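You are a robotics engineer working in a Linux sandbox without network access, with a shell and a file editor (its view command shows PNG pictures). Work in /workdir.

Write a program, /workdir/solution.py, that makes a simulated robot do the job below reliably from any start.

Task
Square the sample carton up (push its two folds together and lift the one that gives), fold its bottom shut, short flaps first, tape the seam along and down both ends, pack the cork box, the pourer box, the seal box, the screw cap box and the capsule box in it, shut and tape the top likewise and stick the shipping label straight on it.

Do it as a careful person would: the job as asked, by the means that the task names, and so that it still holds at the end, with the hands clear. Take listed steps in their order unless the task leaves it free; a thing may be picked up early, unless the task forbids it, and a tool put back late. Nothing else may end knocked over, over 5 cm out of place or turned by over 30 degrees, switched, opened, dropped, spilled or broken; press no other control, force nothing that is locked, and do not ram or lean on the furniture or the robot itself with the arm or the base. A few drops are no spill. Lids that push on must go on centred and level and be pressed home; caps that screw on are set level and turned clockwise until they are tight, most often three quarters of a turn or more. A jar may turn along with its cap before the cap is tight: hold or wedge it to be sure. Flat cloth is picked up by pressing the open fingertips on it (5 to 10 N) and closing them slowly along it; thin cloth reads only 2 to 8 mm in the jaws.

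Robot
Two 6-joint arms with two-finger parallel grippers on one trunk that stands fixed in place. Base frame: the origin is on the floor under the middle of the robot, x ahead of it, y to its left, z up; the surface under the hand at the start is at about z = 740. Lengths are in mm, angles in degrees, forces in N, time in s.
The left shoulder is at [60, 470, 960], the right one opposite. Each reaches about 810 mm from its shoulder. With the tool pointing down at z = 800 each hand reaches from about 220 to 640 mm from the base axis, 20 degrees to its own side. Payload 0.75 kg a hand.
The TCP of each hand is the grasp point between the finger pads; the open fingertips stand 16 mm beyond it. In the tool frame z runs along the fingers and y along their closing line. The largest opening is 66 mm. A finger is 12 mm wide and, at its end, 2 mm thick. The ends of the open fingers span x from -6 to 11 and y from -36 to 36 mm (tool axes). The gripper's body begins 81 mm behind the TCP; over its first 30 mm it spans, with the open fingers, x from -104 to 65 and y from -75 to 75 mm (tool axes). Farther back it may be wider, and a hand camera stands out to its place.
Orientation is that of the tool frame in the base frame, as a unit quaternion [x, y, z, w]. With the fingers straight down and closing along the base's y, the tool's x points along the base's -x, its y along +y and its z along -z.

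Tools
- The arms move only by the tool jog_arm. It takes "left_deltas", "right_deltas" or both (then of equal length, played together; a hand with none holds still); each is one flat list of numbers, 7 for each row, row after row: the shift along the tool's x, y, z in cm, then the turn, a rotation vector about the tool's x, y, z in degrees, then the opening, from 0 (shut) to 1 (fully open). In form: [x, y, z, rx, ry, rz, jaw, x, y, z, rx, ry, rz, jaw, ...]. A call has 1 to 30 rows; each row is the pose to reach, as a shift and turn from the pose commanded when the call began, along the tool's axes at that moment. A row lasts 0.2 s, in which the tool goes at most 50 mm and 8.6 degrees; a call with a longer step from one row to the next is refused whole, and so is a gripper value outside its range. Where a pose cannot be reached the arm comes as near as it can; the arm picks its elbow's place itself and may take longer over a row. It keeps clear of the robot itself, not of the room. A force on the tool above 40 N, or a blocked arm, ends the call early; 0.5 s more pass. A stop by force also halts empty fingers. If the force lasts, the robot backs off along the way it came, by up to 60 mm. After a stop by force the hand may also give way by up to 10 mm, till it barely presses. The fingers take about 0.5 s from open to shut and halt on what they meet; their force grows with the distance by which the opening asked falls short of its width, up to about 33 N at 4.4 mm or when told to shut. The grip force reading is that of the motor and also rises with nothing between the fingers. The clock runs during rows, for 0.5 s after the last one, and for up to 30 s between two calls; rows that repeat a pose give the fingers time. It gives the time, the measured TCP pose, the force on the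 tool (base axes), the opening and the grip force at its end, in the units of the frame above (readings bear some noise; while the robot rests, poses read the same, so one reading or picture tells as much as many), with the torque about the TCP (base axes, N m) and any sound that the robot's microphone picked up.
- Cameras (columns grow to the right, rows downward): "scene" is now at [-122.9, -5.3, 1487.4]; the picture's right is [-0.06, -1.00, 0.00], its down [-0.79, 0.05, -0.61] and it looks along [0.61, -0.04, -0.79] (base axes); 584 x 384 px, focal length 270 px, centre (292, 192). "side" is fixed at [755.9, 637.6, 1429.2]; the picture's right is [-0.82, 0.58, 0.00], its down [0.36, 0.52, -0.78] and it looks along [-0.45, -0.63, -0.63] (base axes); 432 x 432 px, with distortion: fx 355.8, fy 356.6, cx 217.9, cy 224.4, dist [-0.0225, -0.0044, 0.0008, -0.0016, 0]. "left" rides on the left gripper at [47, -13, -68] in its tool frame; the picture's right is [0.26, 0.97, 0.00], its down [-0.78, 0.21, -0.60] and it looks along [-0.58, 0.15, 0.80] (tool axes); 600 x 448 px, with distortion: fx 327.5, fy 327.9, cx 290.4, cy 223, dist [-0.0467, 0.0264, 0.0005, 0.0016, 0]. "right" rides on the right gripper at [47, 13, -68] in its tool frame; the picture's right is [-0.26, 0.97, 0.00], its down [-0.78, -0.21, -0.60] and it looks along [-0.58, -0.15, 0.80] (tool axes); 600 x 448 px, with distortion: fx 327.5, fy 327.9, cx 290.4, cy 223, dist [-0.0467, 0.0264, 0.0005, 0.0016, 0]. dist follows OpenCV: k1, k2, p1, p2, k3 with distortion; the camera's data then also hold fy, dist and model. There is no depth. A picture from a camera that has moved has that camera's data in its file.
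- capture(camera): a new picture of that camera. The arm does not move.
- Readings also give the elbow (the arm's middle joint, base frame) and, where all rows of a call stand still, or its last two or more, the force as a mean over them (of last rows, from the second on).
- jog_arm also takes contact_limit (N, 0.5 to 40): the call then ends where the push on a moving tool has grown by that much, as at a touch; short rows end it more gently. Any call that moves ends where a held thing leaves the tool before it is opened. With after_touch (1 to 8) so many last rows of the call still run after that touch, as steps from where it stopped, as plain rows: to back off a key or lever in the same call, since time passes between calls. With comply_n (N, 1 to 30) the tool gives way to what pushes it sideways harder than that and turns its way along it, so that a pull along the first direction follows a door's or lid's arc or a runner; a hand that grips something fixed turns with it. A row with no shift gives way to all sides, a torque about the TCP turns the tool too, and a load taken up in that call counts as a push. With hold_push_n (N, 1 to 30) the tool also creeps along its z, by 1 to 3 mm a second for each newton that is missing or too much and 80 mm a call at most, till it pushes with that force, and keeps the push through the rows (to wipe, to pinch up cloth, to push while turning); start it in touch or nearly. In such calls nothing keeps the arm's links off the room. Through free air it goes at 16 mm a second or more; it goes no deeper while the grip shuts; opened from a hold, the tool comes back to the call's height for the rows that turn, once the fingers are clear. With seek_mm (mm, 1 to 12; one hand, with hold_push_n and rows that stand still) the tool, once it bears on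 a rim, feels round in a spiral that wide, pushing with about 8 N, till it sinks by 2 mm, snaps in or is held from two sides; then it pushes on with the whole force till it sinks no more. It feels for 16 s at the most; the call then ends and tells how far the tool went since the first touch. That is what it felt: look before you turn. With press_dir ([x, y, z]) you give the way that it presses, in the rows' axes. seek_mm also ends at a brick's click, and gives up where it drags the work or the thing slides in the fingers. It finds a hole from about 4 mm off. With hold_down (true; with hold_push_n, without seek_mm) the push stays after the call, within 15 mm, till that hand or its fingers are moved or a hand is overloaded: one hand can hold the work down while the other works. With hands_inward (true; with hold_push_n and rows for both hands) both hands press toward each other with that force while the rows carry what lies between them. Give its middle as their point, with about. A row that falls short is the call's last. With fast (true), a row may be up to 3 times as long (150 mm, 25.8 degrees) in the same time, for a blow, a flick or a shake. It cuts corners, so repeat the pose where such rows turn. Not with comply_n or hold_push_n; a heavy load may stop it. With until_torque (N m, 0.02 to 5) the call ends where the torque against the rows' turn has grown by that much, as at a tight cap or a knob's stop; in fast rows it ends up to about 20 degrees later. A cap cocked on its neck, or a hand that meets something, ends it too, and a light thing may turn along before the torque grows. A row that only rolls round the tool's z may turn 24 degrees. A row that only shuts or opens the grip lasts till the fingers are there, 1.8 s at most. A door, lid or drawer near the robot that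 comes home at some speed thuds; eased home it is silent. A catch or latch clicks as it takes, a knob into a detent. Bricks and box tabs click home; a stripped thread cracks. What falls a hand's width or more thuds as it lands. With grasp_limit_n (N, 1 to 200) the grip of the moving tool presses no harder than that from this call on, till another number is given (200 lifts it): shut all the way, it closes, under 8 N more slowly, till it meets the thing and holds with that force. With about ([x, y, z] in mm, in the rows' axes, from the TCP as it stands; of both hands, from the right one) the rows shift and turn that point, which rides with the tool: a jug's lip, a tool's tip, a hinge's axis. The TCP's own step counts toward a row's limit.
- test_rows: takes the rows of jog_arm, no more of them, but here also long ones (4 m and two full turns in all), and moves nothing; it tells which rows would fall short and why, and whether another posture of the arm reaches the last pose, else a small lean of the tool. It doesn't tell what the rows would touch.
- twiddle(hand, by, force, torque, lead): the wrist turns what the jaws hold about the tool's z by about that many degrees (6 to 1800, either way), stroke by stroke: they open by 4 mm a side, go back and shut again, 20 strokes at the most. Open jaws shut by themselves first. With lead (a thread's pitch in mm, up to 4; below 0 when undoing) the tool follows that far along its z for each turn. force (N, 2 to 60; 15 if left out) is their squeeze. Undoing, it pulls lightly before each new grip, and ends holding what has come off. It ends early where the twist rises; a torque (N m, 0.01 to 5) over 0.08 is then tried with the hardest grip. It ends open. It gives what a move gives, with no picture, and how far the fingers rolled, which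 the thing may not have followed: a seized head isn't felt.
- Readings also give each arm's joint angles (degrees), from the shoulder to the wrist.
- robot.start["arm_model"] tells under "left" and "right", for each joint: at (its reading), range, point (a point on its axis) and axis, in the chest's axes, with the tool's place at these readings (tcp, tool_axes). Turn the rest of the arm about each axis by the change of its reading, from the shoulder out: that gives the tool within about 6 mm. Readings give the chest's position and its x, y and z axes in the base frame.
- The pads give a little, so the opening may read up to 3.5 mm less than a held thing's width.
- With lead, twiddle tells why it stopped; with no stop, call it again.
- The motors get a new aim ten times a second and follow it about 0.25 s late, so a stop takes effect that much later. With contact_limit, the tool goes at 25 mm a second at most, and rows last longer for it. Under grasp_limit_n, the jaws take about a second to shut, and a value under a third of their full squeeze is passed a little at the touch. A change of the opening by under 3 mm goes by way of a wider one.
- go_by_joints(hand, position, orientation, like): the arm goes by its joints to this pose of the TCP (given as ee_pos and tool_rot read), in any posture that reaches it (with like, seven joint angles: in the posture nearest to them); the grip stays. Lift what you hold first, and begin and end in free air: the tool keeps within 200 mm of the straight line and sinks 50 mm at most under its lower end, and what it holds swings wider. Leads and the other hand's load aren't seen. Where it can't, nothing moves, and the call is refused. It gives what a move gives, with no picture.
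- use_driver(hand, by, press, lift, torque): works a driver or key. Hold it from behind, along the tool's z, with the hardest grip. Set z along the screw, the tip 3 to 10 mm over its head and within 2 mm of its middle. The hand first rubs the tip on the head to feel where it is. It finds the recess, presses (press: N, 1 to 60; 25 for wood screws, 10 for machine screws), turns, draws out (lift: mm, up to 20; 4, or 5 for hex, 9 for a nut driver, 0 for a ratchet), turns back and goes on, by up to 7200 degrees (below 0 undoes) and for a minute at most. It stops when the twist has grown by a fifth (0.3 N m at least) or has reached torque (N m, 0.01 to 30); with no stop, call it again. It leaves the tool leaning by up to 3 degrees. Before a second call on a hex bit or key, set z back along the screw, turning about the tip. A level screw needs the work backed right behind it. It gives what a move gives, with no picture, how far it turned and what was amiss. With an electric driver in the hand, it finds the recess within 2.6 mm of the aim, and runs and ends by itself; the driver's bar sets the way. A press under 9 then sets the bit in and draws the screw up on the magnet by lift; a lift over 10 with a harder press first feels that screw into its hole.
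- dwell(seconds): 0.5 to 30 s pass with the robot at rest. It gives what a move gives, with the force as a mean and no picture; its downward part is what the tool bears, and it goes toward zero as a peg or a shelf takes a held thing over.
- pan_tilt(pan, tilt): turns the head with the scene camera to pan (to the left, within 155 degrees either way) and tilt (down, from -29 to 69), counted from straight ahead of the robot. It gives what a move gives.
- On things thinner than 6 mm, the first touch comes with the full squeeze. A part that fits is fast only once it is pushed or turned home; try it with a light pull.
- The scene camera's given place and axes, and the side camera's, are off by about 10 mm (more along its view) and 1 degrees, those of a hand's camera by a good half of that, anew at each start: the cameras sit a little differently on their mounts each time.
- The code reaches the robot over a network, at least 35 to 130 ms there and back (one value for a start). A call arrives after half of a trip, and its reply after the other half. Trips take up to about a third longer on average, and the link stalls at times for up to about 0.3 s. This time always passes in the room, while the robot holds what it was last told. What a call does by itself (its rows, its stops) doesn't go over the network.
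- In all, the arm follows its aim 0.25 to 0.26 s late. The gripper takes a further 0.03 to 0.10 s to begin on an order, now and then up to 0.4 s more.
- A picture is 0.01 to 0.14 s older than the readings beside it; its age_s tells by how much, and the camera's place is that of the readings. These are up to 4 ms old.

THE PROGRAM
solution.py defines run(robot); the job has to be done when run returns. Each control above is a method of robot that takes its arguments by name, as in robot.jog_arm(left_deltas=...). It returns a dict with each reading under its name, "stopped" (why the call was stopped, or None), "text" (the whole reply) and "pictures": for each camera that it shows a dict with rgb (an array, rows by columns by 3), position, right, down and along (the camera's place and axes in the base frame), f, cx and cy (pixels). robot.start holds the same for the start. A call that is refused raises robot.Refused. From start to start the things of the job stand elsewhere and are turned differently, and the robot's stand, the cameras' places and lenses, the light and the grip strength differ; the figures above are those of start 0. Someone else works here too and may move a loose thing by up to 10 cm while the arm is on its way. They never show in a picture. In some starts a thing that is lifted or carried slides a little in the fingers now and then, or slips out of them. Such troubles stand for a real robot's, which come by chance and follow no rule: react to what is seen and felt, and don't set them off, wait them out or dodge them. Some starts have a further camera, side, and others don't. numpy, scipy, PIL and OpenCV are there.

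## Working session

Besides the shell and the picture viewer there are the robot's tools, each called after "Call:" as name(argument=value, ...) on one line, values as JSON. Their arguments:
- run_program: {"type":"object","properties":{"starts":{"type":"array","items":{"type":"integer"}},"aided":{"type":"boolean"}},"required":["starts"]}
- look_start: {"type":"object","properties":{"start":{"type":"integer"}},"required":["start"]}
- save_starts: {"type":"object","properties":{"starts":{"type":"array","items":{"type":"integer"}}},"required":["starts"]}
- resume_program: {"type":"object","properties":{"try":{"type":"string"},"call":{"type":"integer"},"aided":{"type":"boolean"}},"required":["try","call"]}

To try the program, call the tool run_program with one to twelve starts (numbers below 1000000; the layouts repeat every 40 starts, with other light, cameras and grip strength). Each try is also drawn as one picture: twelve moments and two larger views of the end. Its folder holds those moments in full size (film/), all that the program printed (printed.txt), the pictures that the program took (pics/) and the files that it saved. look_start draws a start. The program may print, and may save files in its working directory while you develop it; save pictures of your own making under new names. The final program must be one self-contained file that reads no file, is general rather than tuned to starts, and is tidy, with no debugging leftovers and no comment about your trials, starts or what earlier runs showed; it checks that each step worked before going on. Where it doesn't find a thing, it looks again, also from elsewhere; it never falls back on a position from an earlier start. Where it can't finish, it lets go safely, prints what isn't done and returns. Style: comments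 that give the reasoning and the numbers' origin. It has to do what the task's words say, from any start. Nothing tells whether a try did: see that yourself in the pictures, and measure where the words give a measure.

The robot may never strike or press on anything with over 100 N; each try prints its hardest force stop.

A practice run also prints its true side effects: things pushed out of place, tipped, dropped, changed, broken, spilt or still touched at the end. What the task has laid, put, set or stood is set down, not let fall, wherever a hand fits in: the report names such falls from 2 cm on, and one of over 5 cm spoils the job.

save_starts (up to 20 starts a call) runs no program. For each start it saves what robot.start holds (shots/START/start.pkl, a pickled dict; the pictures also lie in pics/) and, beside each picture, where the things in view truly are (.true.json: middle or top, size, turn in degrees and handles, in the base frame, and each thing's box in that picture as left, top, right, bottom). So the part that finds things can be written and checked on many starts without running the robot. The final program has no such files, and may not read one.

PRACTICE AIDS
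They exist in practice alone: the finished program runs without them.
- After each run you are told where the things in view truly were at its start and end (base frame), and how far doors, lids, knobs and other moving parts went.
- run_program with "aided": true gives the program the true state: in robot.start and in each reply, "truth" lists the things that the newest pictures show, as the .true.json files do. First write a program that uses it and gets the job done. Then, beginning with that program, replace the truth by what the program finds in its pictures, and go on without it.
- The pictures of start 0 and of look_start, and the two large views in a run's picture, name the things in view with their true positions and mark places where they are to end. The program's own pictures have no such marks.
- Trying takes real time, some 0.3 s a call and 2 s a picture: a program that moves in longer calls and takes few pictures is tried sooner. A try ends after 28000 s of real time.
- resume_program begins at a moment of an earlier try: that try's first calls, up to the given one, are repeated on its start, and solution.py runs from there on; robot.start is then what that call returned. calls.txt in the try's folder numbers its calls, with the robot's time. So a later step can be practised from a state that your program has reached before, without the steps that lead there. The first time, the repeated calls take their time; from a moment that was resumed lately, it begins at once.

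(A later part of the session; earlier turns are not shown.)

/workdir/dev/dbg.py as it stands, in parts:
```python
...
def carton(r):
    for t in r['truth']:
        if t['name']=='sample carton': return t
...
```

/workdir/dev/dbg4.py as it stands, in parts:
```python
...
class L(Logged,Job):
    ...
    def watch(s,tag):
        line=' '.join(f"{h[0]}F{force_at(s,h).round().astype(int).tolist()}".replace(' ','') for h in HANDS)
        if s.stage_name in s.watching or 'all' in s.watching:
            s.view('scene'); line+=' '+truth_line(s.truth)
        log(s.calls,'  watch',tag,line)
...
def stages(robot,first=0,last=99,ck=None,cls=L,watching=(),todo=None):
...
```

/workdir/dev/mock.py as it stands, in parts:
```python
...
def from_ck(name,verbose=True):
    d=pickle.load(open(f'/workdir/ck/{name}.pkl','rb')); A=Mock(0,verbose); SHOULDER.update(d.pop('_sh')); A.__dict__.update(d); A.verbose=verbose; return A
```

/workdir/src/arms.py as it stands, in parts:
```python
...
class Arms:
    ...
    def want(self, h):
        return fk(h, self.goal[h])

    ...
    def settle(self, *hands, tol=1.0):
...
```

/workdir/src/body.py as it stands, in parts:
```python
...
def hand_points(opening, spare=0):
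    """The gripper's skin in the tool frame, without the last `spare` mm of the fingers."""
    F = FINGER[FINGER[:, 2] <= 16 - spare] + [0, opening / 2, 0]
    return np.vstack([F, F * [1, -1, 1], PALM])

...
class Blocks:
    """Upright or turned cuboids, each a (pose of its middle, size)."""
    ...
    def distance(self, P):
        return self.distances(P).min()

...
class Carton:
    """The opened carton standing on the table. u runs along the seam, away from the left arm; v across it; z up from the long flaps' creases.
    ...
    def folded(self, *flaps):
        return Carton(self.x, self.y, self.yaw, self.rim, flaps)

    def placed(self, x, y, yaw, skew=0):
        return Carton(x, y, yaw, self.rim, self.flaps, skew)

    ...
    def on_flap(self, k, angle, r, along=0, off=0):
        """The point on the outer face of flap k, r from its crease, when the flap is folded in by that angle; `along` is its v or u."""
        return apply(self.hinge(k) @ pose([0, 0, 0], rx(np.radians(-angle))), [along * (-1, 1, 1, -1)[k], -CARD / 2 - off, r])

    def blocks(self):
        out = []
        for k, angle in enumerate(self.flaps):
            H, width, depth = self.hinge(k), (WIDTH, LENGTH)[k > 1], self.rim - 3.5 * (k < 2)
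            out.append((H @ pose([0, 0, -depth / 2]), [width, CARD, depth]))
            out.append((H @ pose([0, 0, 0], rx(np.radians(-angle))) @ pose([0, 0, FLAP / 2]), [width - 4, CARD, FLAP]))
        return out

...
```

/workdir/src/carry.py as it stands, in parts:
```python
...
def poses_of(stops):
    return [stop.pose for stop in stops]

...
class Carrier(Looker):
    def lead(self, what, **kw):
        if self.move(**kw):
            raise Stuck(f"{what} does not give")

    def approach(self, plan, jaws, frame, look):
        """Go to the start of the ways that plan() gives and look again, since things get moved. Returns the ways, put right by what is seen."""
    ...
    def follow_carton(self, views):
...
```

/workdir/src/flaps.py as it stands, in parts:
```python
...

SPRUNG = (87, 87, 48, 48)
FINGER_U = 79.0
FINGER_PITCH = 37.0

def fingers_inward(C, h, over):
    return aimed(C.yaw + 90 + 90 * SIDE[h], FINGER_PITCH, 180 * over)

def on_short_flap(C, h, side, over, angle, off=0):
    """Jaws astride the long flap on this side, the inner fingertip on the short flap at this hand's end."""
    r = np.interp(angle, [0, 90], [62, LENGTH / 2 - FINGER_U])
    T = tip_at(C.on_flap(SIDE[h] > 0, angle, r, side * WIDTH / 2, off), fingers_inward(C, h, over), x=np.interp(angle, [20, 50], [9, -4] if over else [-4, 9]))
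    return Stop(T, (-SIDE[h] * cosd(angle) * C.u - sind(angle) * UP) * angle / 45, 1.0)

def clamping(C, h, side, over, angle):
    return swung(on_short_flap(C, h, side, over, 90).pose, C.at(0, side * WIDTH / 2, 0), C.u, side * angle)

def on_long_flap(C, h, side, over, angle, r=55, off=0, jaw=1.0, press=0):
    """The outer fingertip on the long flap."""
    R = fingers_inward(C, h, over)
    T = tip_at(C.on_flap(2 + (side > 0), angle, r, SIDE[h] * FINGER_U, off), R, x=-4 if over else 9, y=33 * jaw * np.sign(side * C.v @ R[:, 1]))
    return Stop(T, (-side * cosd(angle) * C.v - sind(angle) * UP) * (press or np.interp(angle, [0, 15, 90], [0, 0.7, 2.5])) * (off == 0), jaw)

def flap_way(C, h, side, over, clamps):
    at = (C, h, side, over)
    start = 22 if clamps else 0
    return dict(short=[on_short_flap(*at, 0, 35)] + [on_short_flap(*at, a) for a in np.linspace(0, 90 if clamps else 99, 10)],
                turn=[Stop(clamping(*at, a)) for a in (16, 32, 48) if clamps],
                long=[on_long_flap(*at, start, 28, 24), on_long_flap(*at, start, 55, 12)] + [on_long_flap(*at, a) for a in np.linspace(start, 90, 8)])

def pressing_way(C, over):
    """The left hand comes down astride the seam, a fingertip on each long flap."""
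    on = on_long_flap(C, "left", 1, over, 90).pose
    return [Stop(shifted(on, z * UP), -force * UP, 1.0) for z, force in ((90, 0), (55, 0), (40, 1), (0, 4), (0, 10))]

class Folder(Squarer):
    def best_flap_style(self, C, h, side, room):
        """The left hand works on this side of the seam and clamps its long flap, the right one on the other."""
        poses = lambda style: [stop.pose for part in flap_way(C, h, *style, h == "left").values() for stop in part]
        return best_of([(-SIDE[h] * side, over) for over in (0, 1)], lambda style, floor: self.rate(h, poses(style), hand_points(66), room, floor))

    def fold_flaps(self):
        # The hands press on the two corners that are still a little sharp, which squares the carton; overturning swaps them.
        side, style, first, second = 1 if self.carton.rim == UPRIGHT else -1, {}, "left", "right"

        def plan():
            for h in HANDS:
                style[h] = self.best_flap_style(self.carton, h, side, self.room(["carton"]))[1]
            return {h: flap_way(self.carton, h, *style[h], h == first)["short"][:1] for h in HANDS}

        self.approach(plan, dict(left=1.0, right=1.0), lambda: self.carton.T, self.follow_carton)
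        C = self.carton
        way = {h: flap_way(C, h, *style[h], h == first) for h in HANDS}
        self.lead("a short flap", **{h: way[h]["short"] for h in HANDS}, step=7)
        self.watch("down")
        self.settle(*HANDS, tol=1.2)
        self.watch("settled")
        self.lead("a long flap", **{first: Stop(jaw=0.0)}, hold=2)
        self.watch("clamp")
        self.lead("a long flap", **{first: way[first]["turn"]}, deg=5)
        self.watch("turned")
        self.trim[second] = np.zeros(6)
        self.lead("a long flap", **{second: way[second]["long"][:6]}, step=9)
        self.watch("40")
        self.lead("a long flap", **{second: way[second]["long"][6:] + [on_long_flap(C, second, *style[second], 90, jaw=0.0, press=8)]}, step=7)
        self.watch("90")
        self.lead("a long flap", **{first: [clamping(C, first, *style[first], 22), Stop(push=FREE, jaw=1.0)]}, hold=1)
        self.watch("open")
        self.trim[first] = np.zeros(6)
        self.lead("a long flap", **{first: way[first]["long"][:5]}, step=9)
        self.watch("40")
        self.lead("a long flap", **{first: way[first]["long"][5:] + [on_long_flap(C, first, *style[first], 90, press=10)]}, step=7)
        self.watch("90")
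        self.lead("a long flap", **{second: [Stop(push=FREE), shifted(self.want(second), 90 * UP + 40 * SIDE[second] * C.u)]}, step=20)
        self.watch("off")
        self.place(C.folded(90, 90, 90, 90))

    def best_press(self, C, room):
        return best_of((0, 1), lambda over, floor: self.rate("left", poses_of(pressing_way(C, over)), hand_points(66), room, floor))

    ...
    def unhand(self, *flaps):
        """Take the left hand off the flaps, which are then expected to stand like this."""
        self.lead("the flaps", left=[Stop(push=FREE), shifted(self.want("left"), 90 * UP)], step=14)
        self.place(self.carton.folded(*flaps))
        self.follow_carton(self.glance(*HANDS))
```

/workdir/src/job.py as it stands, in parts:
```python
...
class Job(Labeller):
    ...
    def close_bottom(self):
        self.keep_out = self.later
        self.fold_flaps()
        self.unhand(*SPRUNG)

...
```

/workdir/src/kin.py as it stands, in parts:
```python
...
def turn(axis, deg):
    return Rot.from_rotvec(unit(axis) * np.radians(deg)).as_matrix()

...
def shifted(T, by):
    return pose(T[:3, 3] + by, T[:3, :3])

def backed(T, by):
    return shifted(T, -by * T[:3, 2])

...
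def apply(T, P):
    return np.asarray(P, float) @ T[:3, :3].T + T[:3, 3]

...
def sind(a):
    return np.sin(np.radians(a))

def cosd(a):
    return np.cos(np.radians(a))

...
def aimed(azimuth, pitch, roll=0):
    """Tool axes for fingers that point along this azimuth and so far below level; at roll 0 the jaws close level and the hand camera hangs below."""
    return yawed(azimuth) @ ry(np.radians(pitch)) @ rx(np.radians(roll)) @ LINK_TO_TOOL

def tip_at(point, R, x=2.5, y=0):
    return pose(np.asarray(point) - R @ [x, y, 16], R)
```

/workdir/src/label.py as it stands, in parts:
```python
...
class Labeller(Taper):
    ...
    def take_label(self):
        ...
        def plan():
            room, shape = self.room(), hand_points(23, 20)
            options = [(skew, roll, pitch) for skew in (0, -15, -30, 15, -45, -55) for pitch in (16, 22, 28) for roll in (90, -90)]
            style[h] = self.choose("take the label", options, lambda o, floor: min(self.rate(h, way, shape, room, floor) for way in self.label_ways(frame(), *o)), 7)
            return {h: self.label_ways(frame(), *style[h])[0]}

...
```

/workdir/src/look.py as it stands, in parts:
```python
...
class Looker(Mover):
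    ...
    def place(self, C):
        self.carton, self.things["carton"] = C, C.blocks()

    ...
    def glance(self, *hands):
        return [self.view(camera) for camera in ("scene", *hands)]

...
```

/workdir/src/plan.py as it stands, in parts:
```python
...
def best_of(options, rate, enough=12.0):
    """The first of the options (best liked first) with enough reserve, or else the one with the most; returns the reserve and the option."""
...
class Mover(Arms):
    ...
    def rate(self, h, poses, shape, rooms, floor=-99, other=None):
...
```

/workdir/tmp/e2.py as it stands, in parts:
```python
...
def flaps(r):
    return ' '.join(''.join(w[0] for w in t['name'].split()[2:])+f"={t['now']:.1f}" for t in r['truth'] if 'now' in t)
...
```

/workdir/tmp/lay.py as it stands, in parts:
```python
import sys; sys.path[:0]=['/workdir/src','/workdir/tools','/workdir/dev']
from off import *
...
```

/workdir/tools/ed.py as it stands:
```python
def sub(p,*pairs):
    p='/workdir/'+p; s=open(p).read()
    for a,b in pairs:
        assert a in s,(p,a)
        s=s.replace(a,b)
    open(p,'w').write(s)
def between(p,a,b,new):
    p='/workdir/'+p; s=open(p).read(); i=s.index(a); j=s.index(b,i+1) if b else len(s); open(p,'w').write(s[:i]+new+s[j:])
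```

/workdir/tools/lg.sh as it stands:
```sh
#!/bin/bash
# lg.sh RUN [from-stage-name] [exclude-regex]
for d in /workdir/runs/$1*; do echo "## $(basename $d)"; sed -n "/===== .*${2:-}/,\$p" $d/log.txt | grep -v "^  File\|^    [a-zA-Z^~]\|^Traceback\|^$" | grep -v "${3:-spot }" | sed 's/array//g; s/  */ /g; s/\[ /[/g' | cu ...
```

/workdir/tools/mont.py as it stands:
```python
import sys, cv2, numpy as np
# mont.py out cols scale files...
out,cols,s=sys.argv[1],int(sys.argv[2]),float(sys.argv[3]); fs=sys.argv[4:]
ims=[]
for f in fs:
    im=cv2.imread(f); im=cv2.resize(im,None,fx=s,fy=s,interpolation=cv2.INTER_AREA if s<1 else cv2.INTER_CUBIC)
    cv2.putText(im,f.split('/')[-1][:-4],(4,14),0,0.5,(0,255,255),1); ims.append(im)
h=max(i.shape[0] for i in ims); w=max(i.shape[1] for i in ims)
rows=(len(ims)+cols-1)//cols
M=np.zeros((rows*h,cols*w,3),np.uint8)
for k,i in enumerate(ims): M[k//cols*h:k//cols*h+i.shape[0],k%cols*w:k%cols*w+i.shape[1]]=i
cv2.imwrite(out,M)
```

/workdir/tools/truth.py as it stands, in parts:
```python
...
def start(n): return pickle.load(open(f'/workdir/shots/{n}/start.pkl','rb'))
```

```bash
cd /workdir && cat tools/ed.py tmp/d1.py dev/mock.py && cat > tmp/p1.py <<'E'
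import sys; sys.path.insert(0,'/workdir/tools')
from ed import *
p='/workdir/src/flaps.py'
sub(p,('''def clamping(C''','''def tucking(C, h, over, angle, off=0):
    """Both open fingertips on the short flap: one near its middle, one toward the corner that is still a little sharp."""
    C = C.placed(C.x, C.y, C.yaw, np.interp(angle, [0, 20], [C.skew, 0]))
    pitch = np.interp(angle, [30, TUCKED], [FINGER_PITCH, 62])
    R = aimed(C.yaw - C.skew + 90 + 90 * SIDE[h], pitch, 180 * over)
    T = tip_at(C.on_flap(SIDE[h] > 0, angle, 58, SIDE[h] * 20, off), R, x=np.interp(angle - pitch, [-15, 15], [9, -4] if over else [-4, 9]))
    return Stop(T, (-SIDE[h] * cosd(angle) * C.u - sind(angle) * UP) * np.interp(angle, [0, 12, TUCKED], [0, 0.9, 2]), 1.0)

def tucking_way(C, h, over):
    return ([tucking(C, h, over, 0, 35)] + [tucking(C, h, over, a) for a in np.linspace(0, TUCKED, 12)]
            + [tucking(C, h, over, 85), tucking(C, h, over, 60)._replace(push=FREE), tucking(C, h, over, 45, 25)._replace(push=FREE)])

def clamping(C'''),
('''FINGER_PITCH = 37.0
''','''FINGER_PITCH = 37.0
TUCKED = 112.0
'''),
('''    start = 22 if clamps else 0
    return dict(short=[on_short_flap(*at, 0, 35)] + [on_short_flap(*at, a) for a in np.linspace(0, 90 if clamps else 99, 10)],''',
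'''    start, rest = 22 if clamps else 0, max(C.flaps[SIDE[h] > 0] - 10, 0)
    near = on_short_flap(*at, rest, 12)._replace(push=FREE)
    return dict(short=[near._replace(pose=backed(near.pose, 30 + 0.8 * rest)), near] + [on_short_flap(*at, a) for a in np.linspace(rest, 90 if clamps else 99, 10)],'''),
('''    def fold_flaps(self):
''','''    def best_tuck(self, C, h, room):
        return best_of((0, 1), lambda over, floor: self.rate(h, poses_of(tucking_way(C, h, over)), hand_points(66), room, floor))

    def tuck(self):
        plan = lambda: {h: tucking_way(self.carton, h, self.best_tuck(self.carton, h, self.room(["carton"]))[1]) for h in HANDS}
        self.approach(plan, dict(left=1.0, right=1.0), lambda: self.carton.T, self.follow_carton)
        way = plan()
        for part in (slice(0, 3), slice(3, 5), slice(5, 8), slice(8, 13), slice(13, None)):
            self.lead("a short flap", **{h: way[h][part] for h in HANDS}, step=7)
            self.watch("tuck")
        self.place(self.carton.folded(60, 60, 0, 0))
        self.follow_carton(self.glance(*HANDS))

    def fold_flaps(self):
'''))
sub('/workdir/src/job.py',('''        self.fold_flaps()
        self.unhand(*SPRUNG)''','''        self.tuck()
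        self.fold_flaps()
        self.unhand(*SPRUNG)'''))
E
python tmp/p1.py; cat > tmp/t1.py <<'E'
import sys; sys.path[:0]=['/workdir/src','/workdir/dev']
from mock import *
A=from_ck('068_start4_s4') 
room=A.room(['carton'])
for x in ((360,-130,-90),(360,-190,-47),(370,-190,-47)):
  C=Carton(*x,BOTTOM_UP)
  for h in HANDS:
    print(x,h,[round(A.rate(h,poses_of(tucking_way(C,h,o)),hand_points(66),room),1) for o in (0,1)],[round(A.best_flap_style(C.folded(60,60,0,0),h,s,room)[0],1) for s in (1,-1)])
C=Carton(360,-130,-90,BOTTOM_UP)
for o in (0,1):
  print([round(Blocks(C.folded(a,a,0,0).blocks()).distance(apply(tucking(C,'left',o,a).pose,hand_points(66,10))),1) for a in np.linspace(0,112,12)])
E
export OMP_NUM_THREADS=1 OPENBLAS_NUM_THREADS=1; python tmp/t1.py
```

```text
def sub(p,*pairs):
    p='/workdir/'+p; s=open(p).read()
    for a,b in pairs:
        assert a in s,(p,a)
        s=s.replace(a,b)
    open(p,'w').write(s)
def between(p,a,b,new):
    p='/workdir/'+p; s=open(p).read(); i=s.index(a); j=s.index(b,i+1) if b else len(s); open(p,'w').write(s[:i]+new+s[j:])
import sys; sys.path[:0]=['/workdir/dev']
from mock import *
from multiprocessing import Pool
def steps(A): A.lay_out(); A.make_room(); A.open_up(); A.stand_up(); A.close_bottom(); A.shift(); A.press_shut(); A.seal(); A.turn_over(); A.fill(); A.shift(); A.fold_flaps(); A.seal(); A.label()
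def one(n):
    A,err,t=dry(n,steps,len(sys.argv)==2)
    g=lambda w:[f'{np.round(b if np.ndim(b[0])==0 else b[0]).astype(int).tolist()}:{t:.0f}'.replace(' ','') for a,b,t in A.notes if a.startswith(w) and b is not None]
    return ' '.join(map(str,[n,f'{t:.0f}s',round(A.inside_table(np.array([400,-100]))),'T',*g('tape the'),'B',*g('fold the'),'P',*g('pack the'),'F',*g('square the'),'S',*g('set the'),err]))
if __name__=='__main__':
    for r in Pool(2).imap(one,list(map(int,sys.argv[1:])) or range(40)): print(r,flush=True)
"""dry run of the planning over the layouts: no physics, no pictures"""
import sys; sys.path[:0]=['/workdir/src','/workdir/dev']
from job import *
import pickle, time, traceback
np.set_printoptions(precision=1,suppress=True,linewidth=220,legacy='1.25')
LAY=pickle.load(open('/workdir/dev/layouts.pkl','rb'))
class Mock(Job):
    def __init__(s,n,verbose=False):
        class R: start={f'{h}_{k}':v for h in HANDS for k,v in (('joint angles',angles_of(h,PARKED[h])),('ee_pos',fk(h,PARKED[h])[:3,3]),('opening',66))}
        Mover.__init__(s,R()); s.where,s.carton,s.notes,s.verbose={},None,[],verbose
        s.mount={h:pose([47,13*SIDE[h],-68],Rot.from_matrix(np.array([[-.26*SIDE[h],.97,0],[-.78,-.21*SIDE[h],-.6],[-.58,-.15*SIDE[h],.8]]).T).as_matrix()) for h in HANDS}
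        for k,x in LAY[n].items():
            if k=='rims': s.rims=x
            else: s.put('flat carton' if k=='flat' else k,x)
        s.gun_home=s.where['gun']; s.shear=0; s.flaps_seen=np.full(4,90.)
    def read_joints(s,h): return s.goal[h] if hasattr(s,'goal') else PARKED[h]
    def call(s,name,**k): s.calls+=1; return dict(stopped=None,text='')
    def report(s,r): pass
    def view(s,c): s.calls+=1
    def note(s,what,best=None,top=None):
        s.notes.append((what,best,top))
        if s.verbose: print('  ',what,best,top and round(top,1))
    def spot(s,name,views,sure=0): return 0
    def spot_carton(s,views): return 0
    def fit_carton(s,views,blocks,x,leeway): return Fit(np.array(x[0],float),1,0)
    def holds(s,h,name): return True
    def tips(s,style):
        t=Job.tips(s,style)
        return {'left':np.array([0,0,743.8]),'right':np.array([0,0,742])} if t['right'][2]<745 else t
def dry(n,steps,verbose=False):
    t0=time.time(); A=Mock(n,verbose); err=''
    try: steps(A)
    except Stuck as e: err='STUCK '+str(e)
    return A,err,time.time()-t0
def from_ck(name,verbose=True):
    d=pickle.load(open(f'/workdir/ck/{name}.pkl','rb')); A=Mock(0,verbose); SHOULDER.update(d.pop('_sh')); A.__dict__.update(d); A.verbose=verbose; return ATraceback (most recent call last):
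  File "/workdir/tmp/p1.py", line 4, in <module>
    sub(p,('''def clamping(C''','''def tucking(C, h, over, angle, off=0):
    ~~~^^^^^^^^^^^^^^^^^^^^^^^^^^^^^^^^^^^^^^^^^^^^^^^^^^^^^^^^^^^^^^^^^^
        """Both open fingertips on the short flap: one near its middle, one toward the corner that is still a little sharp."""
        ^^^^^^^^^^^^^^^^^^^^^^^^^^^^^^^^^^^^^^^^^^^^^^^^^^^^^^^^^^^^^^^^^^^^^^^^^^^^^^^^^^^^^^^^^^^^^^^^^^^^^^^^^^^^^^^^^^^^^^
    ...<34 lines>...
        def fold_flaps(self):
        ^^^^^^^^^^^^^^^^^^^^^
    '''))
    ^^^^^
  File "/workdir/tools/ed.py", line 2, in sub
    p='/workdir/'+p; s=open(p).read()
                       ~~~~^^^
FileNotFoundError: [Errno 2] No such file or directory: '/workdir//workdir/src/flaps.py'
Traceback (most recent call last):
  File "/workdir/tmp/t1.py", line 8, in <module>
    print(x,h,[round(A.rate(h,poses_of(tucking_way(C,h,o)),hand_points(66),room),1) for o in (0,1)],[round(A.best_flap_style(C.folded(60,60,0,0),h,s,room)[0],1) for s in (1,-1)])
                                       ^^^^^^^^^^^
NameError: name 'tucking_way' is not defined
```

```bash
cd /workdir && sed -i "s#'/workdir/src/#'src/#g" tmp/p1.py && python tmp/p1.py && export OMP_NUM_THREADS=1 OPENBLAS_NUM_THREADS=1; python tmp/t1.py
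```

```text
(360, -130, -90) left [27.2, 30.0] [-55.9, 23.8]
(360, -130, -90) right [45.3, 45.1] [17.8, 50.4]
(360, -190, -47) left [-13.1, -10.1] [16.5, -59.4]
(360, -190, -47) right [11.5, 11.0] [14.2, -71.5]
(370, -190, -47) left [-15.1, -12.1] [16.1, -59.7]
(370, -190, -47) right [5.1, 4.6] [13.4, -72.5]
[10.6, 13.3, 15.3, 12.5, 9.6, 4.9, 4.9, 4.9, 4.9, 4.9, 4.9, 4.9]
[11.5, 13.9, 15.9, 11.2, 9.9, 5.2, 4.9, 4.9, 4.9, 4.9, 4.9, 4.9]
```

```bash
cd /workdir && cat > solution.py <<'E'
import sys; sys.path.insert(0,'/workdir/dev')
from dbg4 import *
def run(robot):
    n={166:10,175:4,174:1}
    t=robot.start['t']; k=min((abs(t-a),b) for a,b in ((272.0,10),(282.6,4),(290.4,1)))[1]
    stages(robot,5,9,ck=f'068_start{k}_s4',watching=('close_bottom','shift','press_shut','seal','turn_over'))
E
```

```text
(no output)
```

Call:
resume_program(try="068_start10", call=166, aided=true)

```text
start 10: the program ran to its end; ended at 345 s after 51 calls; force stops 2, the hardest at 40 N; side effects: sample carton back is still touched; sample carton back bottom is still touched; sample carton front bottom is still touched; picture: runs/069_start10/film.png
truly, at the start (base frame, mm): sample carton middle [414.0, -164.0, 742.0], turned -87.0 degrees; cork box middle [443.0, 165.0, 759.0], turned -163.0 degrees; sample carton inside top [369.0, -167.0, 828.0], turned -87.0 degrees; pourer box middle [429.0, 56.0, 760.0], turned -40.0 degrees; seal box middle [549.0, 268.0, 757.0], turned 93.0 degrees; screw cap box middle [306.0, 205.0, 758.0], turned 39.0 degrees; capsule box middle [380.0, 312.0, 760.0], turned 1.0 degrees; shipping label middle [603.0, 74.0, 815.0], turned -54.0 degrees; label feeder middle [624.0, 89.0, 777.0], turned -54.0 degrees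; sample carton left bottom flap middle [322.0, -134.0, 749.0], turned to 0.0 degrees (shut 90.0, open 0.0); sample carton front bottom flap middle [320.0, -170.0, 742.0], turned to 0.0 degrees (shut 90.0, open 0.0); sample carton left wall middle [412.0, -129.0, 749.0], turned to 2.0 degrees (shut 90.0, open 0.0); sample carton left top flap middle [502.0, -124.0, 749.0], turned to 0.0 degrees (shut 90.0, open 0.0); sample carton back bottom flap middle [330.0, -339.0, 752.0], turned to 0.0 degrees (shut 90.0, open 0.0); sample carton front top flap middle [508.0, -159.0, 742.0], turned to 0.0 degrees (shut 90.0, open 0.0); sample carton back wall middle [423.0, -334.0, 752.0], turned to 178.0 degrees (shut 90.0, open 0.0)
truly, at the end (base frame, mm): sample carton middle [260.0, -144.0, 876.0], turned -100.0 degrees; cork box middle [443.0, 165.0, 759.0], turned -163.0 degrees; sample carton inside top [345.0, -160.0, 921.0], turned -100.0 degrees; pourer box middle [457.0, 380.0, 760.0], turned 120.0 degrees; seal box middle [549.0, 268.0, 757.0], turned 93.0 degrees; screw cap box middle [306.0, 205.0, 758.0], turned 39.0 degrees; capsule box middle [380.0, 312.0, 760.0], turned 1.0 degrees; shipping label middle [603.0, 74.0, 815.0], turned -54.0 degrees; sample carton left bottom flap middle [362.0, -79.0, 930.0], turned to 80.5 degrees (shut 90.0, open 0.0); sample carton back bottom flap middle [431.0, -169.0, 970.0], turned to 0.5 degrees (shut 90.0, open 0.0); sample carton right bottom flap middle [330.0, -234.0, 924.0], turned to 88.4 degrees (shut 90.0, open 0.0); sample carton front bottom flap middle [279.0, -148.0, 966.0], turned to 27.2 degrees (shut 90.0, open 0.0); sample carton back wall middle [432.0, -169.0, 876.0], turned to 87.9 degrees (shut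 90.0, open 0.0); sample carton right wall middle [324.0, -277.0, 876.0], turned to 92.1 degrees (shut 90.0, open 0.0); sample carton left wall middle [368.0, -37.0, 876.0], turned to 92.1 degrees (shut 90.0, open 0.0); sample carton back top flap middle [428.0, -169.0, 783.0], turned to 4.8 degrees (shut 90.0, open 0.0)
truly, parts that move: sample carton left bottom flap turns from 90 (shut) to 0 (open) degrees: 0 at the start, 0 to 98.2 on the way, 80.5 at the end; sample carton front bottom flap turns from 90 (shut) to 0 (open) degrees: 0 at the start, -1.5 to 44.2 on the way, 27.2 at the end; sample carton left wall turns from 90 (shut) to 0 (open) degrees: 2 at the start, 2 to 126.3 on the way, 92.1 at the end; sample carton left top flap turns from 90 (shut) to 0 (open) degrees: 0 at the start, 0 to 0 on the way, 0 at the end; sample carton back bottom flap turns from 90 (shut) to 0 (open) degrees: 0 at the start, -1.5 to 13.2 on the way, 0.5 at the end; sample carton front top flap turns from 90 (shut) to 0 (open) degrees: 0 at the start, 0 to 1.7 on the way, 1.5 at the end; sample carton back wall turns from 90 (shut) to 0 (open) degrees: 178 at the start, 53.7 to 178 on the way, 87.9 at the end; sample carton back top flap turns from 90 (shut) to 0 (open) degrees: 0 at the start, -3.7 to 4.8 on the way, 4.8 at the end
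FAILED close_bottom Stuck('a long flap does not give')
```

```bash
cd /workdir && W=200 tools/lg.sh 069 close_bottom; cat tools/last.sh; ls runs/069_start10/pics | tail -30
```

```text
## 069_start10
166 ===== 5 close_bottom t 272.3 cpu 0
175 v2 carton [359. -128.8 -89.7 4.6 0.5 4.8 3.1 0.5] 81.3
175 true c[361, -128, 876] yaw -89.8 tilt 0.1 th 84.7 [0, 0, 0, 0]
177 watch tuck lF[0,-1,-1] rF[-1,3,1] c[364, -132, 876] yaw -89.0 tilt 0.1 th 85.9 [8, 8, 0, 0]
179 watch tuck lF[-1,-2,-1] rF[-1,5,0] c[367, -129, 876] yaw -89.1 tilt 0.0 th 89.8 [28, 25, 0, 0]
181 watch tuck lF[-1,-4,-2] rF[-1,6,0] c[370, -127, 876] yaw -89.6 tilt 0.1 th 91.6 [59, 59, 0, 0]
183 watch tuck lF[-2,-4,-9] rF[-3,7,-10] c[379, -128, 876] yaw -88.1 tilt 0.1 th 92.1 [87, 95, -1, 2]
185 watch tuck lF[-1,2,0] rF[-1,-2,2] c[365, -133, 876] yaw -87.9 tilt 0.0 th 87.2 [46, 50, 0, 0]
188 v10 carton [365. -133.6 -88.7 0.8 48.9 51.4 -2.4 0.4] 78.2
188 true c[365, -133, 876] yaw -87.9 tilt 0.0 th 87.2 [46, 50, 0, 0]
196 v13 carton [363.3 -135.8 -88.5 2.7 71.1 69. -0.8 -0.7] 77.7
196 true c[365, -133, 876] yaw -88.0 tilt 0.1 th 87.2 [46, 50, 0, 0]
198 watch down lF[-1,5,0] rF[0,-1,-2] c[365, -132, 876] yaw -88.0 tilt 0.2 th 87.7 [94, 96, -2, -2]
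202 watch settled lF[0,1,0] rF[-1,-1,0] c[365, -132, 876] yaw -88.0 tilt 0.1 th 87.7 [97, 103, -2, -2]
204 watch clamp lF[0,-1,-1] rF[-1,-1,0] c[365, -132, 876] yaw -87.9 tilt 0.1 th 87.7 [98, 103, -1, -1]
206 watch turned lF[-1,-5,-5] rF[-1,-1,0] c[369, -132, 880] yaw -89.2 tilt 2.7 th 88.8 [91, 105, 40, -1]
208 watch 40 lF[2,-1,-3] rF[-4,5,-4] c[353, -138, 878] yaw -90.9 tilt 1.4 th 88.9 [90, 86, 43, 13]
210 watch 90 lF[4,0,-3] rF[-3,6,-5] c[331, -147, 877] yaw -98.5 tilt 0.5 th 91.5 [89, 88, 44, 1]
212 watch open lF[1,-7,-5] rF[-4,5,-5] c[331, -147, 876] yaw -98.3 tilt 0.1 th 91.7 [88, 88, 23, 0]
214 watch 40 lF[8,-4,-5] rF[-5,7,-4] c[337, -151, 876] yaw -98.9 tilt 0.1 th 92.2 [79, 88, 25, 0]
215 REPLY stopped in row 13 (left hand): the force on the tool passed its limit at 40 N (the readings are from after the stop); the commanded pose is now the measured one []
 ~~~~~~~~~~~~~~~^^
arms.Stuck: a long flap does not give
#!/bin/bash
# last.sh cols scale cam:n ... -> tmp/a.png from the newest run (or $RUN)
R=${RUN:-$(ls -d /workdir/runs/* | tail -1)}; c=$1; s=$2; shift 2; F=""
for a in "$@"; do F="$F $(ls $R/pics/*_${a%%:*}.png | sort -V | tail -${a##*:})"; done
python3 /workdir/tools/mont.py /workdir/tmp/a.png $c $s $F
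217_scene.json
217_scene.png
218_scene.json
218_scene.png
219_left.json
219_left.png
220_right.json
220_right.png
226_scene.json
226_scene.png
227_left.json
227_left.png
228_right.json
228_right.png
230_scene.json
230_scene.png
234_scene.json
234_scene.png
236_scene.json
236_scene.png
238_scene.json
238_scene.png
240_scene.json
240_scene.png
242_scene.json
242_scene.png
244_scene.json
244_scene.png
246_scene.json
246_scene.png
```

```bash
cd /workdir && ls runs/069_start10/pics | grep png | tr '\n' ' '; cat tools/mont.py tools/up.py; cat runs/069_start10/calls.txt | tail -52 | cut -c1-120 | head -24
```

```text
195_right.png 196_left.png 197_right.png 205_scene.png 206_left.png 207_right.png 209_scene.png 211_scene.png 213_scene.png 215_scene.png 217_scene.png 218_scene.png 219_left.png 220_right.png 226_scene.png 227_left.png 228_right.png 230_scene.png 234_scene.png 236_scene.png 238_scene.png 240_scene.png 242_scene.png 244_scene.png 246_scene.png import sys, cv2, numpy as np
# mont.py out cols scale files...
out,cols,s=sys.argv[1],int(sys.argv[2]),float(sys.argv[3]); fs=sys.argv[4:]
ims=[]
for f in fs:
    im=cv2.imread(f); im=cv2.resize(im,None,fx=s,fy=s,interpolation=cv2.INTER_AREA if s<1 else cv2.INTER_CUBIC)
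    cv2.putText(im,f.split('/')[-1][:-4],(4,14),0,0.5,(0,255,255),1); ims.append(im)
h=max(i.shape[0] for i in ims); w=max(i.shape[1] for i in ims)
rows=(len(ims)+cols-1)//cols
M=np.zeros((rows*h,cols*w,3),np.uint8)
for k,i in enumerate(ims): M[k//cols*h:k//cols*h+i.shape[0],k%cols*w:k%cols*w+i.shape[1]]=i
cv2.imwrite(out,M)
import sys, cv2
# up.py in out scale [x0 y0 x1 y1]
im=cv2.imread(sys.argv[1]); s=float(sys.argv[3])
if len(sys.argv)>4:
    x0,y0,x1,y1=map(int,sys.argv[4:8]); im=im[y0:y1,x0:x1]
cv2.imwrite(sys.argv[2],cv2.resize(im,None,fx=s,fy=s,interpolation=cv2.INTER_CUBIC))
166 272.3 s capture
167 272.3 s capture
168 272.4 s capture
169 279.3 s jog_arm
170 282.4 s jog_arm
171 289.2 s jog_arm
172 292.8 s jog_arm
173 293.7 s jog_arm
174 294.7 s jog_arm
175 294.7 s capture
176 294.8 s capture
177 294.9 s capture
178 297.4 s jog_arm
179 297.5 s capture
180 298.9 s jog_arm
181 298.9 s capture
182 300.7 s jog_arm
183 300.8 s capture
184 303.4 s jog_arm
185 303.4 s capture
186 306.8 s jog_arm
187 306.9 s capture
188 307.0 s capture
189 307.1 s capture
```

```bash
cd /workdir/runs/069_start10/pics && for n in 213 215 230 236 238 240; do python /workdir/tools/up.py ${n}_scene.png /workdir/tmp/v$n.png 2.6 170 120 430 330; done; cd /workdir; python tools/mont.py tmp/a.png 3 0.9 tmp/v213.png tmp/v215.png tmp/v230.png tmp/v236.png tmp/v238.png tmp/v240.png
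```

```text
(no output)
```

View /workdir/tmp/a.png

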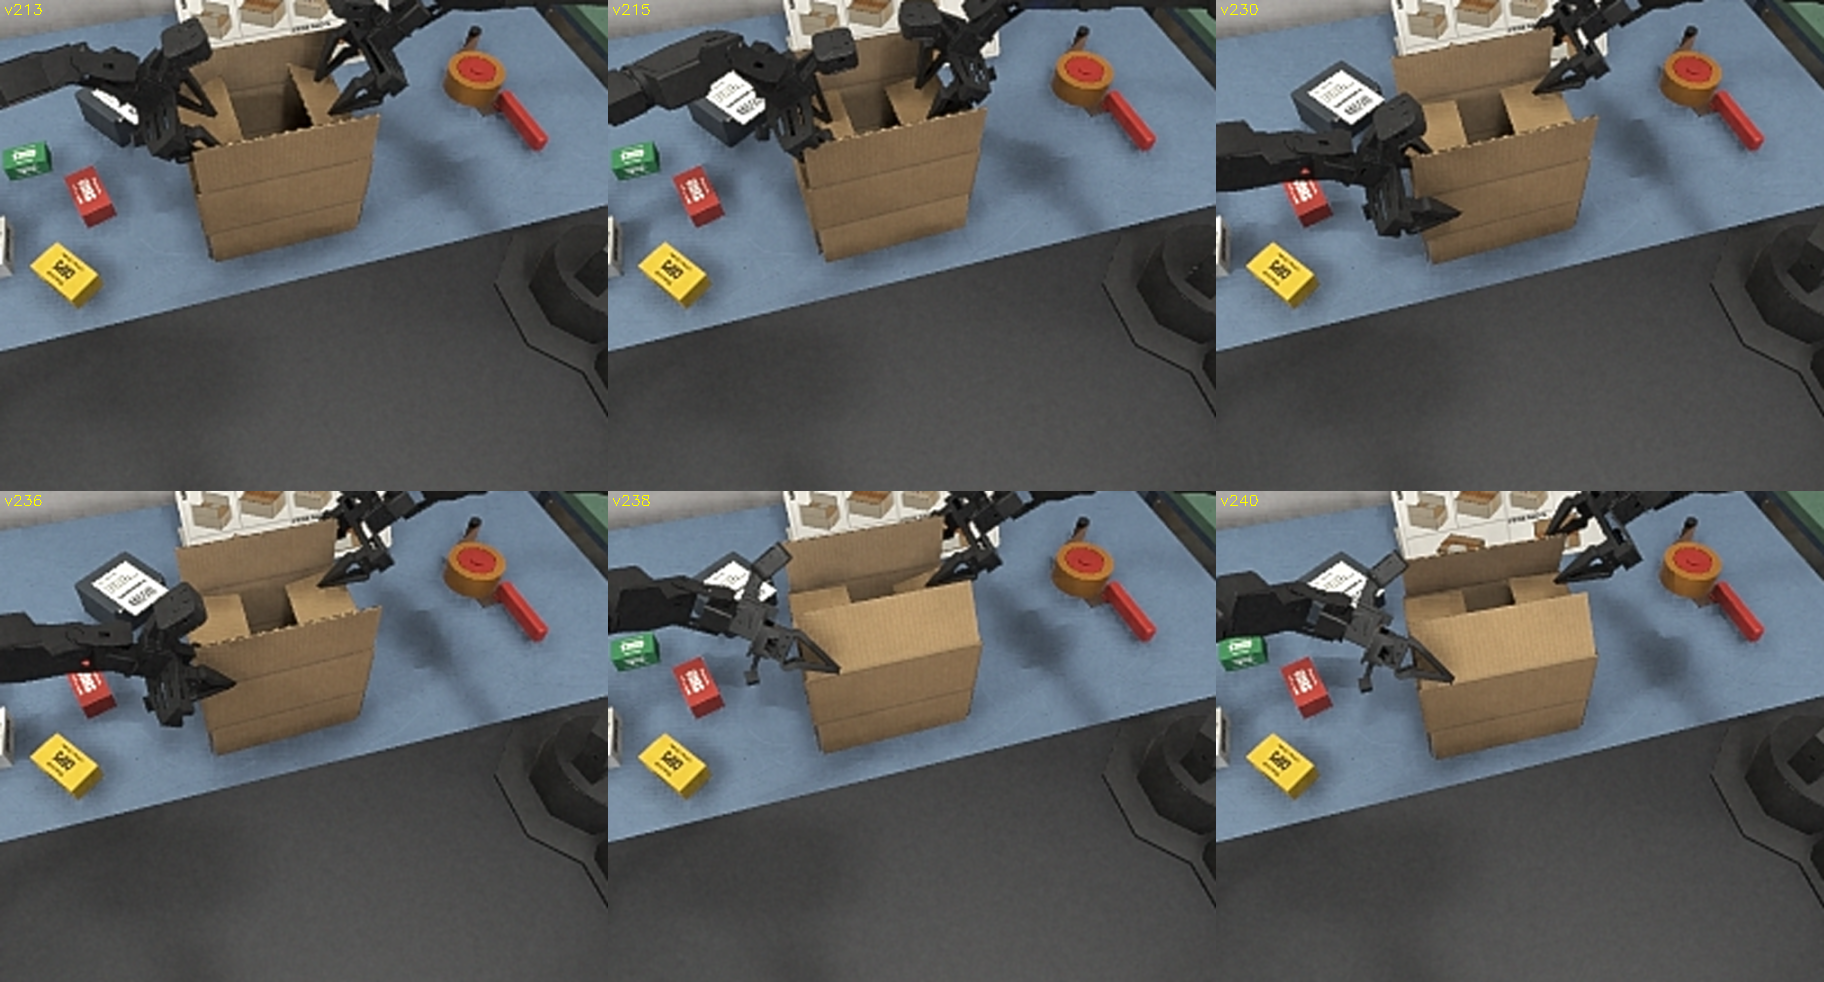

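```bash
cd /workdir && cat > tmp/p1.py <<'E'
import sys; sys.path.insert(0,'/workdir/tools')
from ed import *
between('src/flaps.py','SPRUNG =','class Folder','''SPRUNG = (87, 87, 48, 48)
FINGER_U, FINGER_V, FINGER_PITCH = 79.0, 32.0, 37.0
DOWN, PINCHED = 98.0, 45.0

def fingers_inward(C, h, over, roll=0):
    return turn(C.u, roll) @ aimed(C.yaw - C.skew + 90 + 90 * SIDE[h], FINGER_PITCH, 180 * over)

def on_short_flap(C, h, over, angle, v, off=0, roll=0, jaw=1.0):
    """One fingertip on the short flap at this hand's end, v from the middle line; the other finger is farther out on that side."""
    C = C.placed(C.x, C.y, C.yaw, np.interp(angle, [0, 20], [C.skew, 0]))
    R, side = fingers_inward(C, h, over, roll * np.sign(v)), np.sign(v)
    point = C.on_flap(SIDE[h] > 0, angle, np.interp(angle, [0, 90], [62, LENGTH / 2 - FINGER_U]), v, off)
    T = tip_at(point, R, x=np.interp(angle, [22, 52], [9, -4] if over else [-4, 9]), y=-33 * jaw * np.sign(side * C.v @ R[:, 1]))
    return Stop(T, (-SIDE[h] * cosd(angle) * C.u - sind(angle) * UP) * np.interp(angle, [0, 12, 90], [0, 0.9, 2.3]) * (off == 0), jaw)

def tucking_way(C, h, over):
    """Both open fingertips push the short flap in: one near its middle, one toward the corner that is still a little sharp."""
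    def at(angle, off=0):
        stop = on_short_flap(C, h, over, angle, SIDE[h] * 0.1, off)
        return stop._replace(pose=shifted(stop.pose, -13 * SIDE[h] * C.v))

    return [at(0, 35), at(0, 8)] + [at(angle) for angle in np.linspace(0, DOWN, 11)] + [at(80), at(55, 1), at(35, 25)]

def on_long_flap(C, h, side, over, angle, r, jaw=1.0, press=0):
    """The outer fingertip on the long flap, r from its crease."""
    R = fingers_inward(C.folded(), h, over)
    T = tip_at(C.folded().on_flap(2 + (side > 0), angle, r, SIDE[h] * FINGER_U), R, x=-4 if over else 9, y=33 * jaw * np.sign(side * C.v @ R[:, 1]))
    return Stop(T, (-side * cosd(angle) * C.v - sind(angle) * UP) * (press or (0.4 + angle / 43) * 55 / r), jaw)

def flap_way(C, h, side, over):
    """The jaws come astride the long flap on this side. The inner finger folds the short flap and holds it while the outer one pinches the long flap in;
    then the outer one sweeps that on."""
    rest, v, wide = max(C.flaps[SIDE[h] > 0] - 10, 0), side * FINGER_V, 1.0 if h == "left" else 0.78
    near = on_short_flap(C, h, over, rest, v, 12)
    return dict(short=[near._replace(pose=backed(near.pose, 30 + 0.8 * rest)), near] + [on_short_flap(C, h, over, a, v) for a in np.linspace(rest, DOWN, 10)],
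                pinch=[on_short_flap(C, h, over, DOWN, v, 0, f * PINCHED, 1 - 0.35 * f) for f in (0.25, 0.5, 0.75, 1)],
                long=[on_long_flap(C, h, side, over, a, r, wide) for a, r in zip(np.linspace(PINCHED + 5, 90, 6), np.linspace(37, 44, 6))])

def pressing_way(C, over):
    """The left hand comes down astride the seam, a fingertip on each long flap."""
    on = on_long_flap(C, "left", 1, over, 90, 53.5).pose
    return [Stop(shifted(on, z * UP), -force * UP, 1.0) for z, force in ((90, 0), (55, 0), (40, 1), (0, 4), (0, 10))]

''')
between('src/flaps.py','''        self.lead("a short flap", **{h: way[h]["short"]''','''    def best_press''','''        self.lead("a short flap", **{h: way[h]["short"] for h in HANDS}, step=7)
        self.watch("down")
        self.settle(*HANDS, tol=2.5)
        self.watch("settled")
        self.lead("a long flap", **{h: way[h]["pinch"][:2] for h in HANDS}, step=5, deg=4)
        self.watch("half")
        self.lead("a long flap", **{h: way[h]["pinch"][2:] for h in HANDS}, step=5, deg=4, hold=1)
        self.watch("pinched")
        for h, jaw, press in (("right", 0.0, 8), ("left", 1.0, 10)):
            self.trim[h] = np.zeros(6)
            self.lead("a long flap", **{h: way[h]["long"][:1]}, step=6, deg=5)
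            self.watch("unrolled")
            self.lead("a long flap", **{h: way[h]["long"][1:] + [on_long_flap(C, h, *style[h], 90, 44, jaw, press)]}, step=7)
            self.watch("90")
        self.lead("a long flap", right=[Stop(push=FREE), shifted(self.want("right"), 90 * UP + 40 * C.u)], step=20)
        self.watch("off")
        self.place(C.folded(90, 90, 90, 90))

''')
sub('src/flaps.py',('flap_way(C, h, *style, h == "left")','flap_way(C, h, *style)'),
('side, style, first, second = 1 if self.carton.rim == UPRIGHT else -1, {}, "left", "right"','side, style = 1 if self.carton.rim == UPRIGHT else -1, {}'),
('*style[h], h == first)','*style[h])'),('slice(0, 3), slice(3, 5), slice(5, 8), slice(8, 13), slice(13, None)','slice(0, 5), slice(5, 9), slice(9, 13), slice(13, None)'),
('folded(60, 60, 0, 0)','folded(52, 52, 0, 0)'))
E
python tmp/p1.py; cat > tmp/t1.py <<'E'
import sys; sys.path[:0]=['/workdir/src','/workdir/dev']
from mock import *
A=from_ck('068_start4_s4') 
room=A.room(['carton'])
for x,rim in (((360,-130,-90),BOTTOM_UP),((360,-190,-47),BOTTOM_UP),((370,-190,-47),UPRIGHT),((345,-45,-75),UPRIGHT)):
  C=Carton(*x,rim)
  for h in HANDS:
    print(x,h,[round(A.rate(h,poses_of(tucking_way(C,h,o)),hand_points(66),room),1) for o in (0,1)],[A.best_flap_style(C.folded(52,52,0,0),h,s,room) for s in (1,-1)])
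C=Carton(360,-130,-90,BOTTOM_UP)
for h in HANDS:
  w=flap_way(C.folded(52,52,0,0),h,SIDE[h],0)
  for k in w:
    print(h,k,[apply(inv(C.T)@s.pose,[[0,33*s.jaw,16],[0,-33*s.jaw,16]]).round().astype(int).tolist() for s in (w[k][0],w[k][-1])])
  print([apply(inv(C.T)@s.pose,[[0,33*s.jaw,16],[0,-33*s.jaw,16]]).round().astype(int).tolist() for s in tucking_way(C,h,0)[2:13:10]])
E
export OMP_NUM_THREADS=1 OPENBLAS_NUM_THREADS=1; python tmp/t1.py
```

```text
(360, -130, -90) left [30.8, 30.6] [(-53.980698360065624, (1, 0)), (25.888094441790354, (-1, 0))]
(360, -130, -90) right [51.0, 51.1] [(27.208956575097346, (-1, 0)), (30.577718549754906, (1, 1))]
(360, -190, -47) left [28.0, 27.6] [(18.30390254883161, (1, 0)), (-58.06077507791241, (-1, 1))]
(360, -190, -47) right [10.8, 10.3] [(5.09699840624823, (-1, 1)), (-12.49606518578048, (1, 0))]
(370, -190, -47) left [21.9, 6.0] [(13.325154168797273, (1, 0)), (-57.955120801395616, (-1, 1))]
(370, -190, -47) right [15.3, 14.4] [(11.705670722492245, (-1, 1)), (-6.098789198265497, (1, 1))]
(345, -45, -75) left [16.5, 17.1] [(-54.256755050919224, (1, 0)), (12.362069832701216, (-1, 1))]
(345, -45, -75) right [39.2, 38.7] [(32.06573509762567, (-1, 0)), (32.763949573006045, (1, 1))]
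left short [[[-145, -32, 87], [-145, -98, 87]], [[-74, -32, -1], [-74, -98, -1]]]
left pinch [[[-74, -31, -1], [-74, -90, 11]], [[-74, -27, -3], [-74, -57, 28]]]
left long [[[-74, 7, 32], [-74, -59, 32]], [[-74, 24, 9], [-74, -42, 9]]]
[[[-126, 13, 55], [-126, -53, 55]], [[-74, 13, -1], [-74, -53, -1]]]
right short [[[145, 32, 87], [145, 98, 87]], [[74, 32, -1], [74, 98, -1]]]
right pinch [[[74, 31, -1], [74, 90, 11]], [[74, 27, -3], [74, 57, 28]]]
right long [[[74, 8, 32], [74, 59, 32]], [[74, -9, 9], [74, 42, 9]]]
[[[126, -13, 55], [126, 53, 55]], [[74, -13, -1], [74, 53, -1]]]
```

Call:
resume_program(try="068_start10", call=166, aided=true)

```text
start 10: the program ran to its end; ended at 351 s after 58 calls; force stops 0; side effects: sample carton back bottom is still touched; sample carton right bottom is still touched; picture: runs/070_start10/film.png
truly, at the start (base frame, mm): sample carton middle [414.0, -164.0, 742.0], turned -87.0 degrees; cork box middle [443.0, 165.0, 759.0], turned -163.0 degrees; sample carton inside top [369.0, -167.0, 828.0], turned -87.0 degrees; pourer box middle [429.0, 56.0, 760.0], turned -40.0 degrees; seal box middle [549.0, 268.0, 757.0], turned 93.0 degrees; screw cap box middle [306.0, 205.0, 758.0], turned 39.0 degrees; capsule box middle [380.0, 312.0, 760.0], turned 1.0 degrees; shipping label middle [603.0, 74.0, 815.0], turned -54.0 degrees; label feeder middle [624.0, 89.0, 777.0], turned -54.0 degrees; sample carton left bottom flap middle [322.0, -134.0, 749.0], turned to 0.0 degrees (shut 90.0, open 0.0); sample carton front bottom flap middle [320.0, -170.0, 742.0], turned to 0.0 degrees (shut 90.0, open 0.0); sample carton left wall middle [412.0, -129.0, 749.0], turned to 2.0 degrees (shut 90.0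, open 0.0); sample carton left top flap middle [502.0, -124.0, 749.0], turned to 0.0 degrees (shut 90.0, open 0.0); sample carton back bottom flap middle [330.0, -339.0, 752.0], turned to 0.0 degrees (shut 90.0, open 0.0); sample carton front top flap middle [508.0, -159.0, 742.0], turned to 0.0 degrees (shut 90.0, open 0.0); sample carton back wall middle [423.0, -334.0, 752.0], turned to 178.0 degrees (shut 90.0, open 0.0)
truly, at the end (base frame, mm): sample carton middle [339.0, -236.0, 1093.0], turned -111.0 degrees; cork box middle [443.0, 165.0, 759.0], turned -163.0 degrees; sample carton inside top [408.0, -279.0, 1147.0], turned -111.0 degrees; pourer box middle [457.0, 380.0, 760.0], turned 120.0 degrees; seal box middle [549.0, 268.0, 757.0], turned 93.0 degrees; screw cap box middle [306.0, 205.0, 758.0], turned 39.0 degrees; capsule box middle [380.0, 312.0, 760.0], turned 1.0 degrees; shipping label middle [603.0, 74.0, 815.0], turned -54.0 degrees; sample carton back bottom flap middle [499.0, -322.0, 1206.0], turned to -29.7 degrees (shut 90.0, open 0.0); sample carton back wall middle [500.0, -296.0, 1119.0], turned to 86.9 degrees (shut 90.0, open 0.0); sample carton right bottom flap middle [372.0, -354.0, 1148.0], turned to 60.5 degrees (shut 90.0, open 0.0); sample carton right wall middle [377.0, -376.0, 1074.0], turned to 93.1 degrees (shut 90.0, open 0.0); sample carton back top flap middle [521.0, -278.0, 1029.0], turned to 0.9 degrees (shut 90.0, open 0.0); sample carton left bottom flap middle [436.0, -205.0, 1189.0], turned to 66.0 degrees (shut 90.0, open 0.0); sample carton right top flap middle [397.0, -358.0, 988.0], turned to -0.0 degrees (shut 90.0, open 0.0); sample carton front bottom flap middle [317.0, -254.0, 1182.0], turned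 to -1.4 degrees (shut 90.0, open 0.0)
truly, parts that move: sample carton left bottom flap turns from 90 (shut) to 0 (open) degrees: 0 at the start, 0 to 112.7 on the way, 66 at the end; sample carton front bottom flap turns from 90 (shut) to 0 (open) degrees: 0 at the start, -1.4 to 16.3 on the way, -1.4 at the end; sample carton left wall turns from 90 (shut) to 0 (open) degrees: 2 at the start, 2 to 93.1 on the way, 93.1 at the end; sample carton left top flap turns from 90 (shut) to 0 (open) degrees: 0 at the start, 0 to 0 on the way, 0 at the end; sample carton back bottom flap turns from 90 (shut) to 0 (open) degrees: 0 at the start, -36 to 18.9 on the way, -29.7 at the end; sample carton front top flap turns from 90 (shut) to 0 (open) degrees: 0 at the start, -0.5 to 1.2 on the way, -0.4 at the end; sample carton back wall turns from 90 (shut) to 0 (open) degrees: 178 at the start, 86.9 to 178 on the way, 86.9 at the end; sample carton right wall turns from 90 (shut) to 0 (open) degrees: 84.7 at the start, 84.7 to 93.1 on the way, 93.1 at the end
FAILED close_bottom Stuck('the carton is not standing as it should')
```

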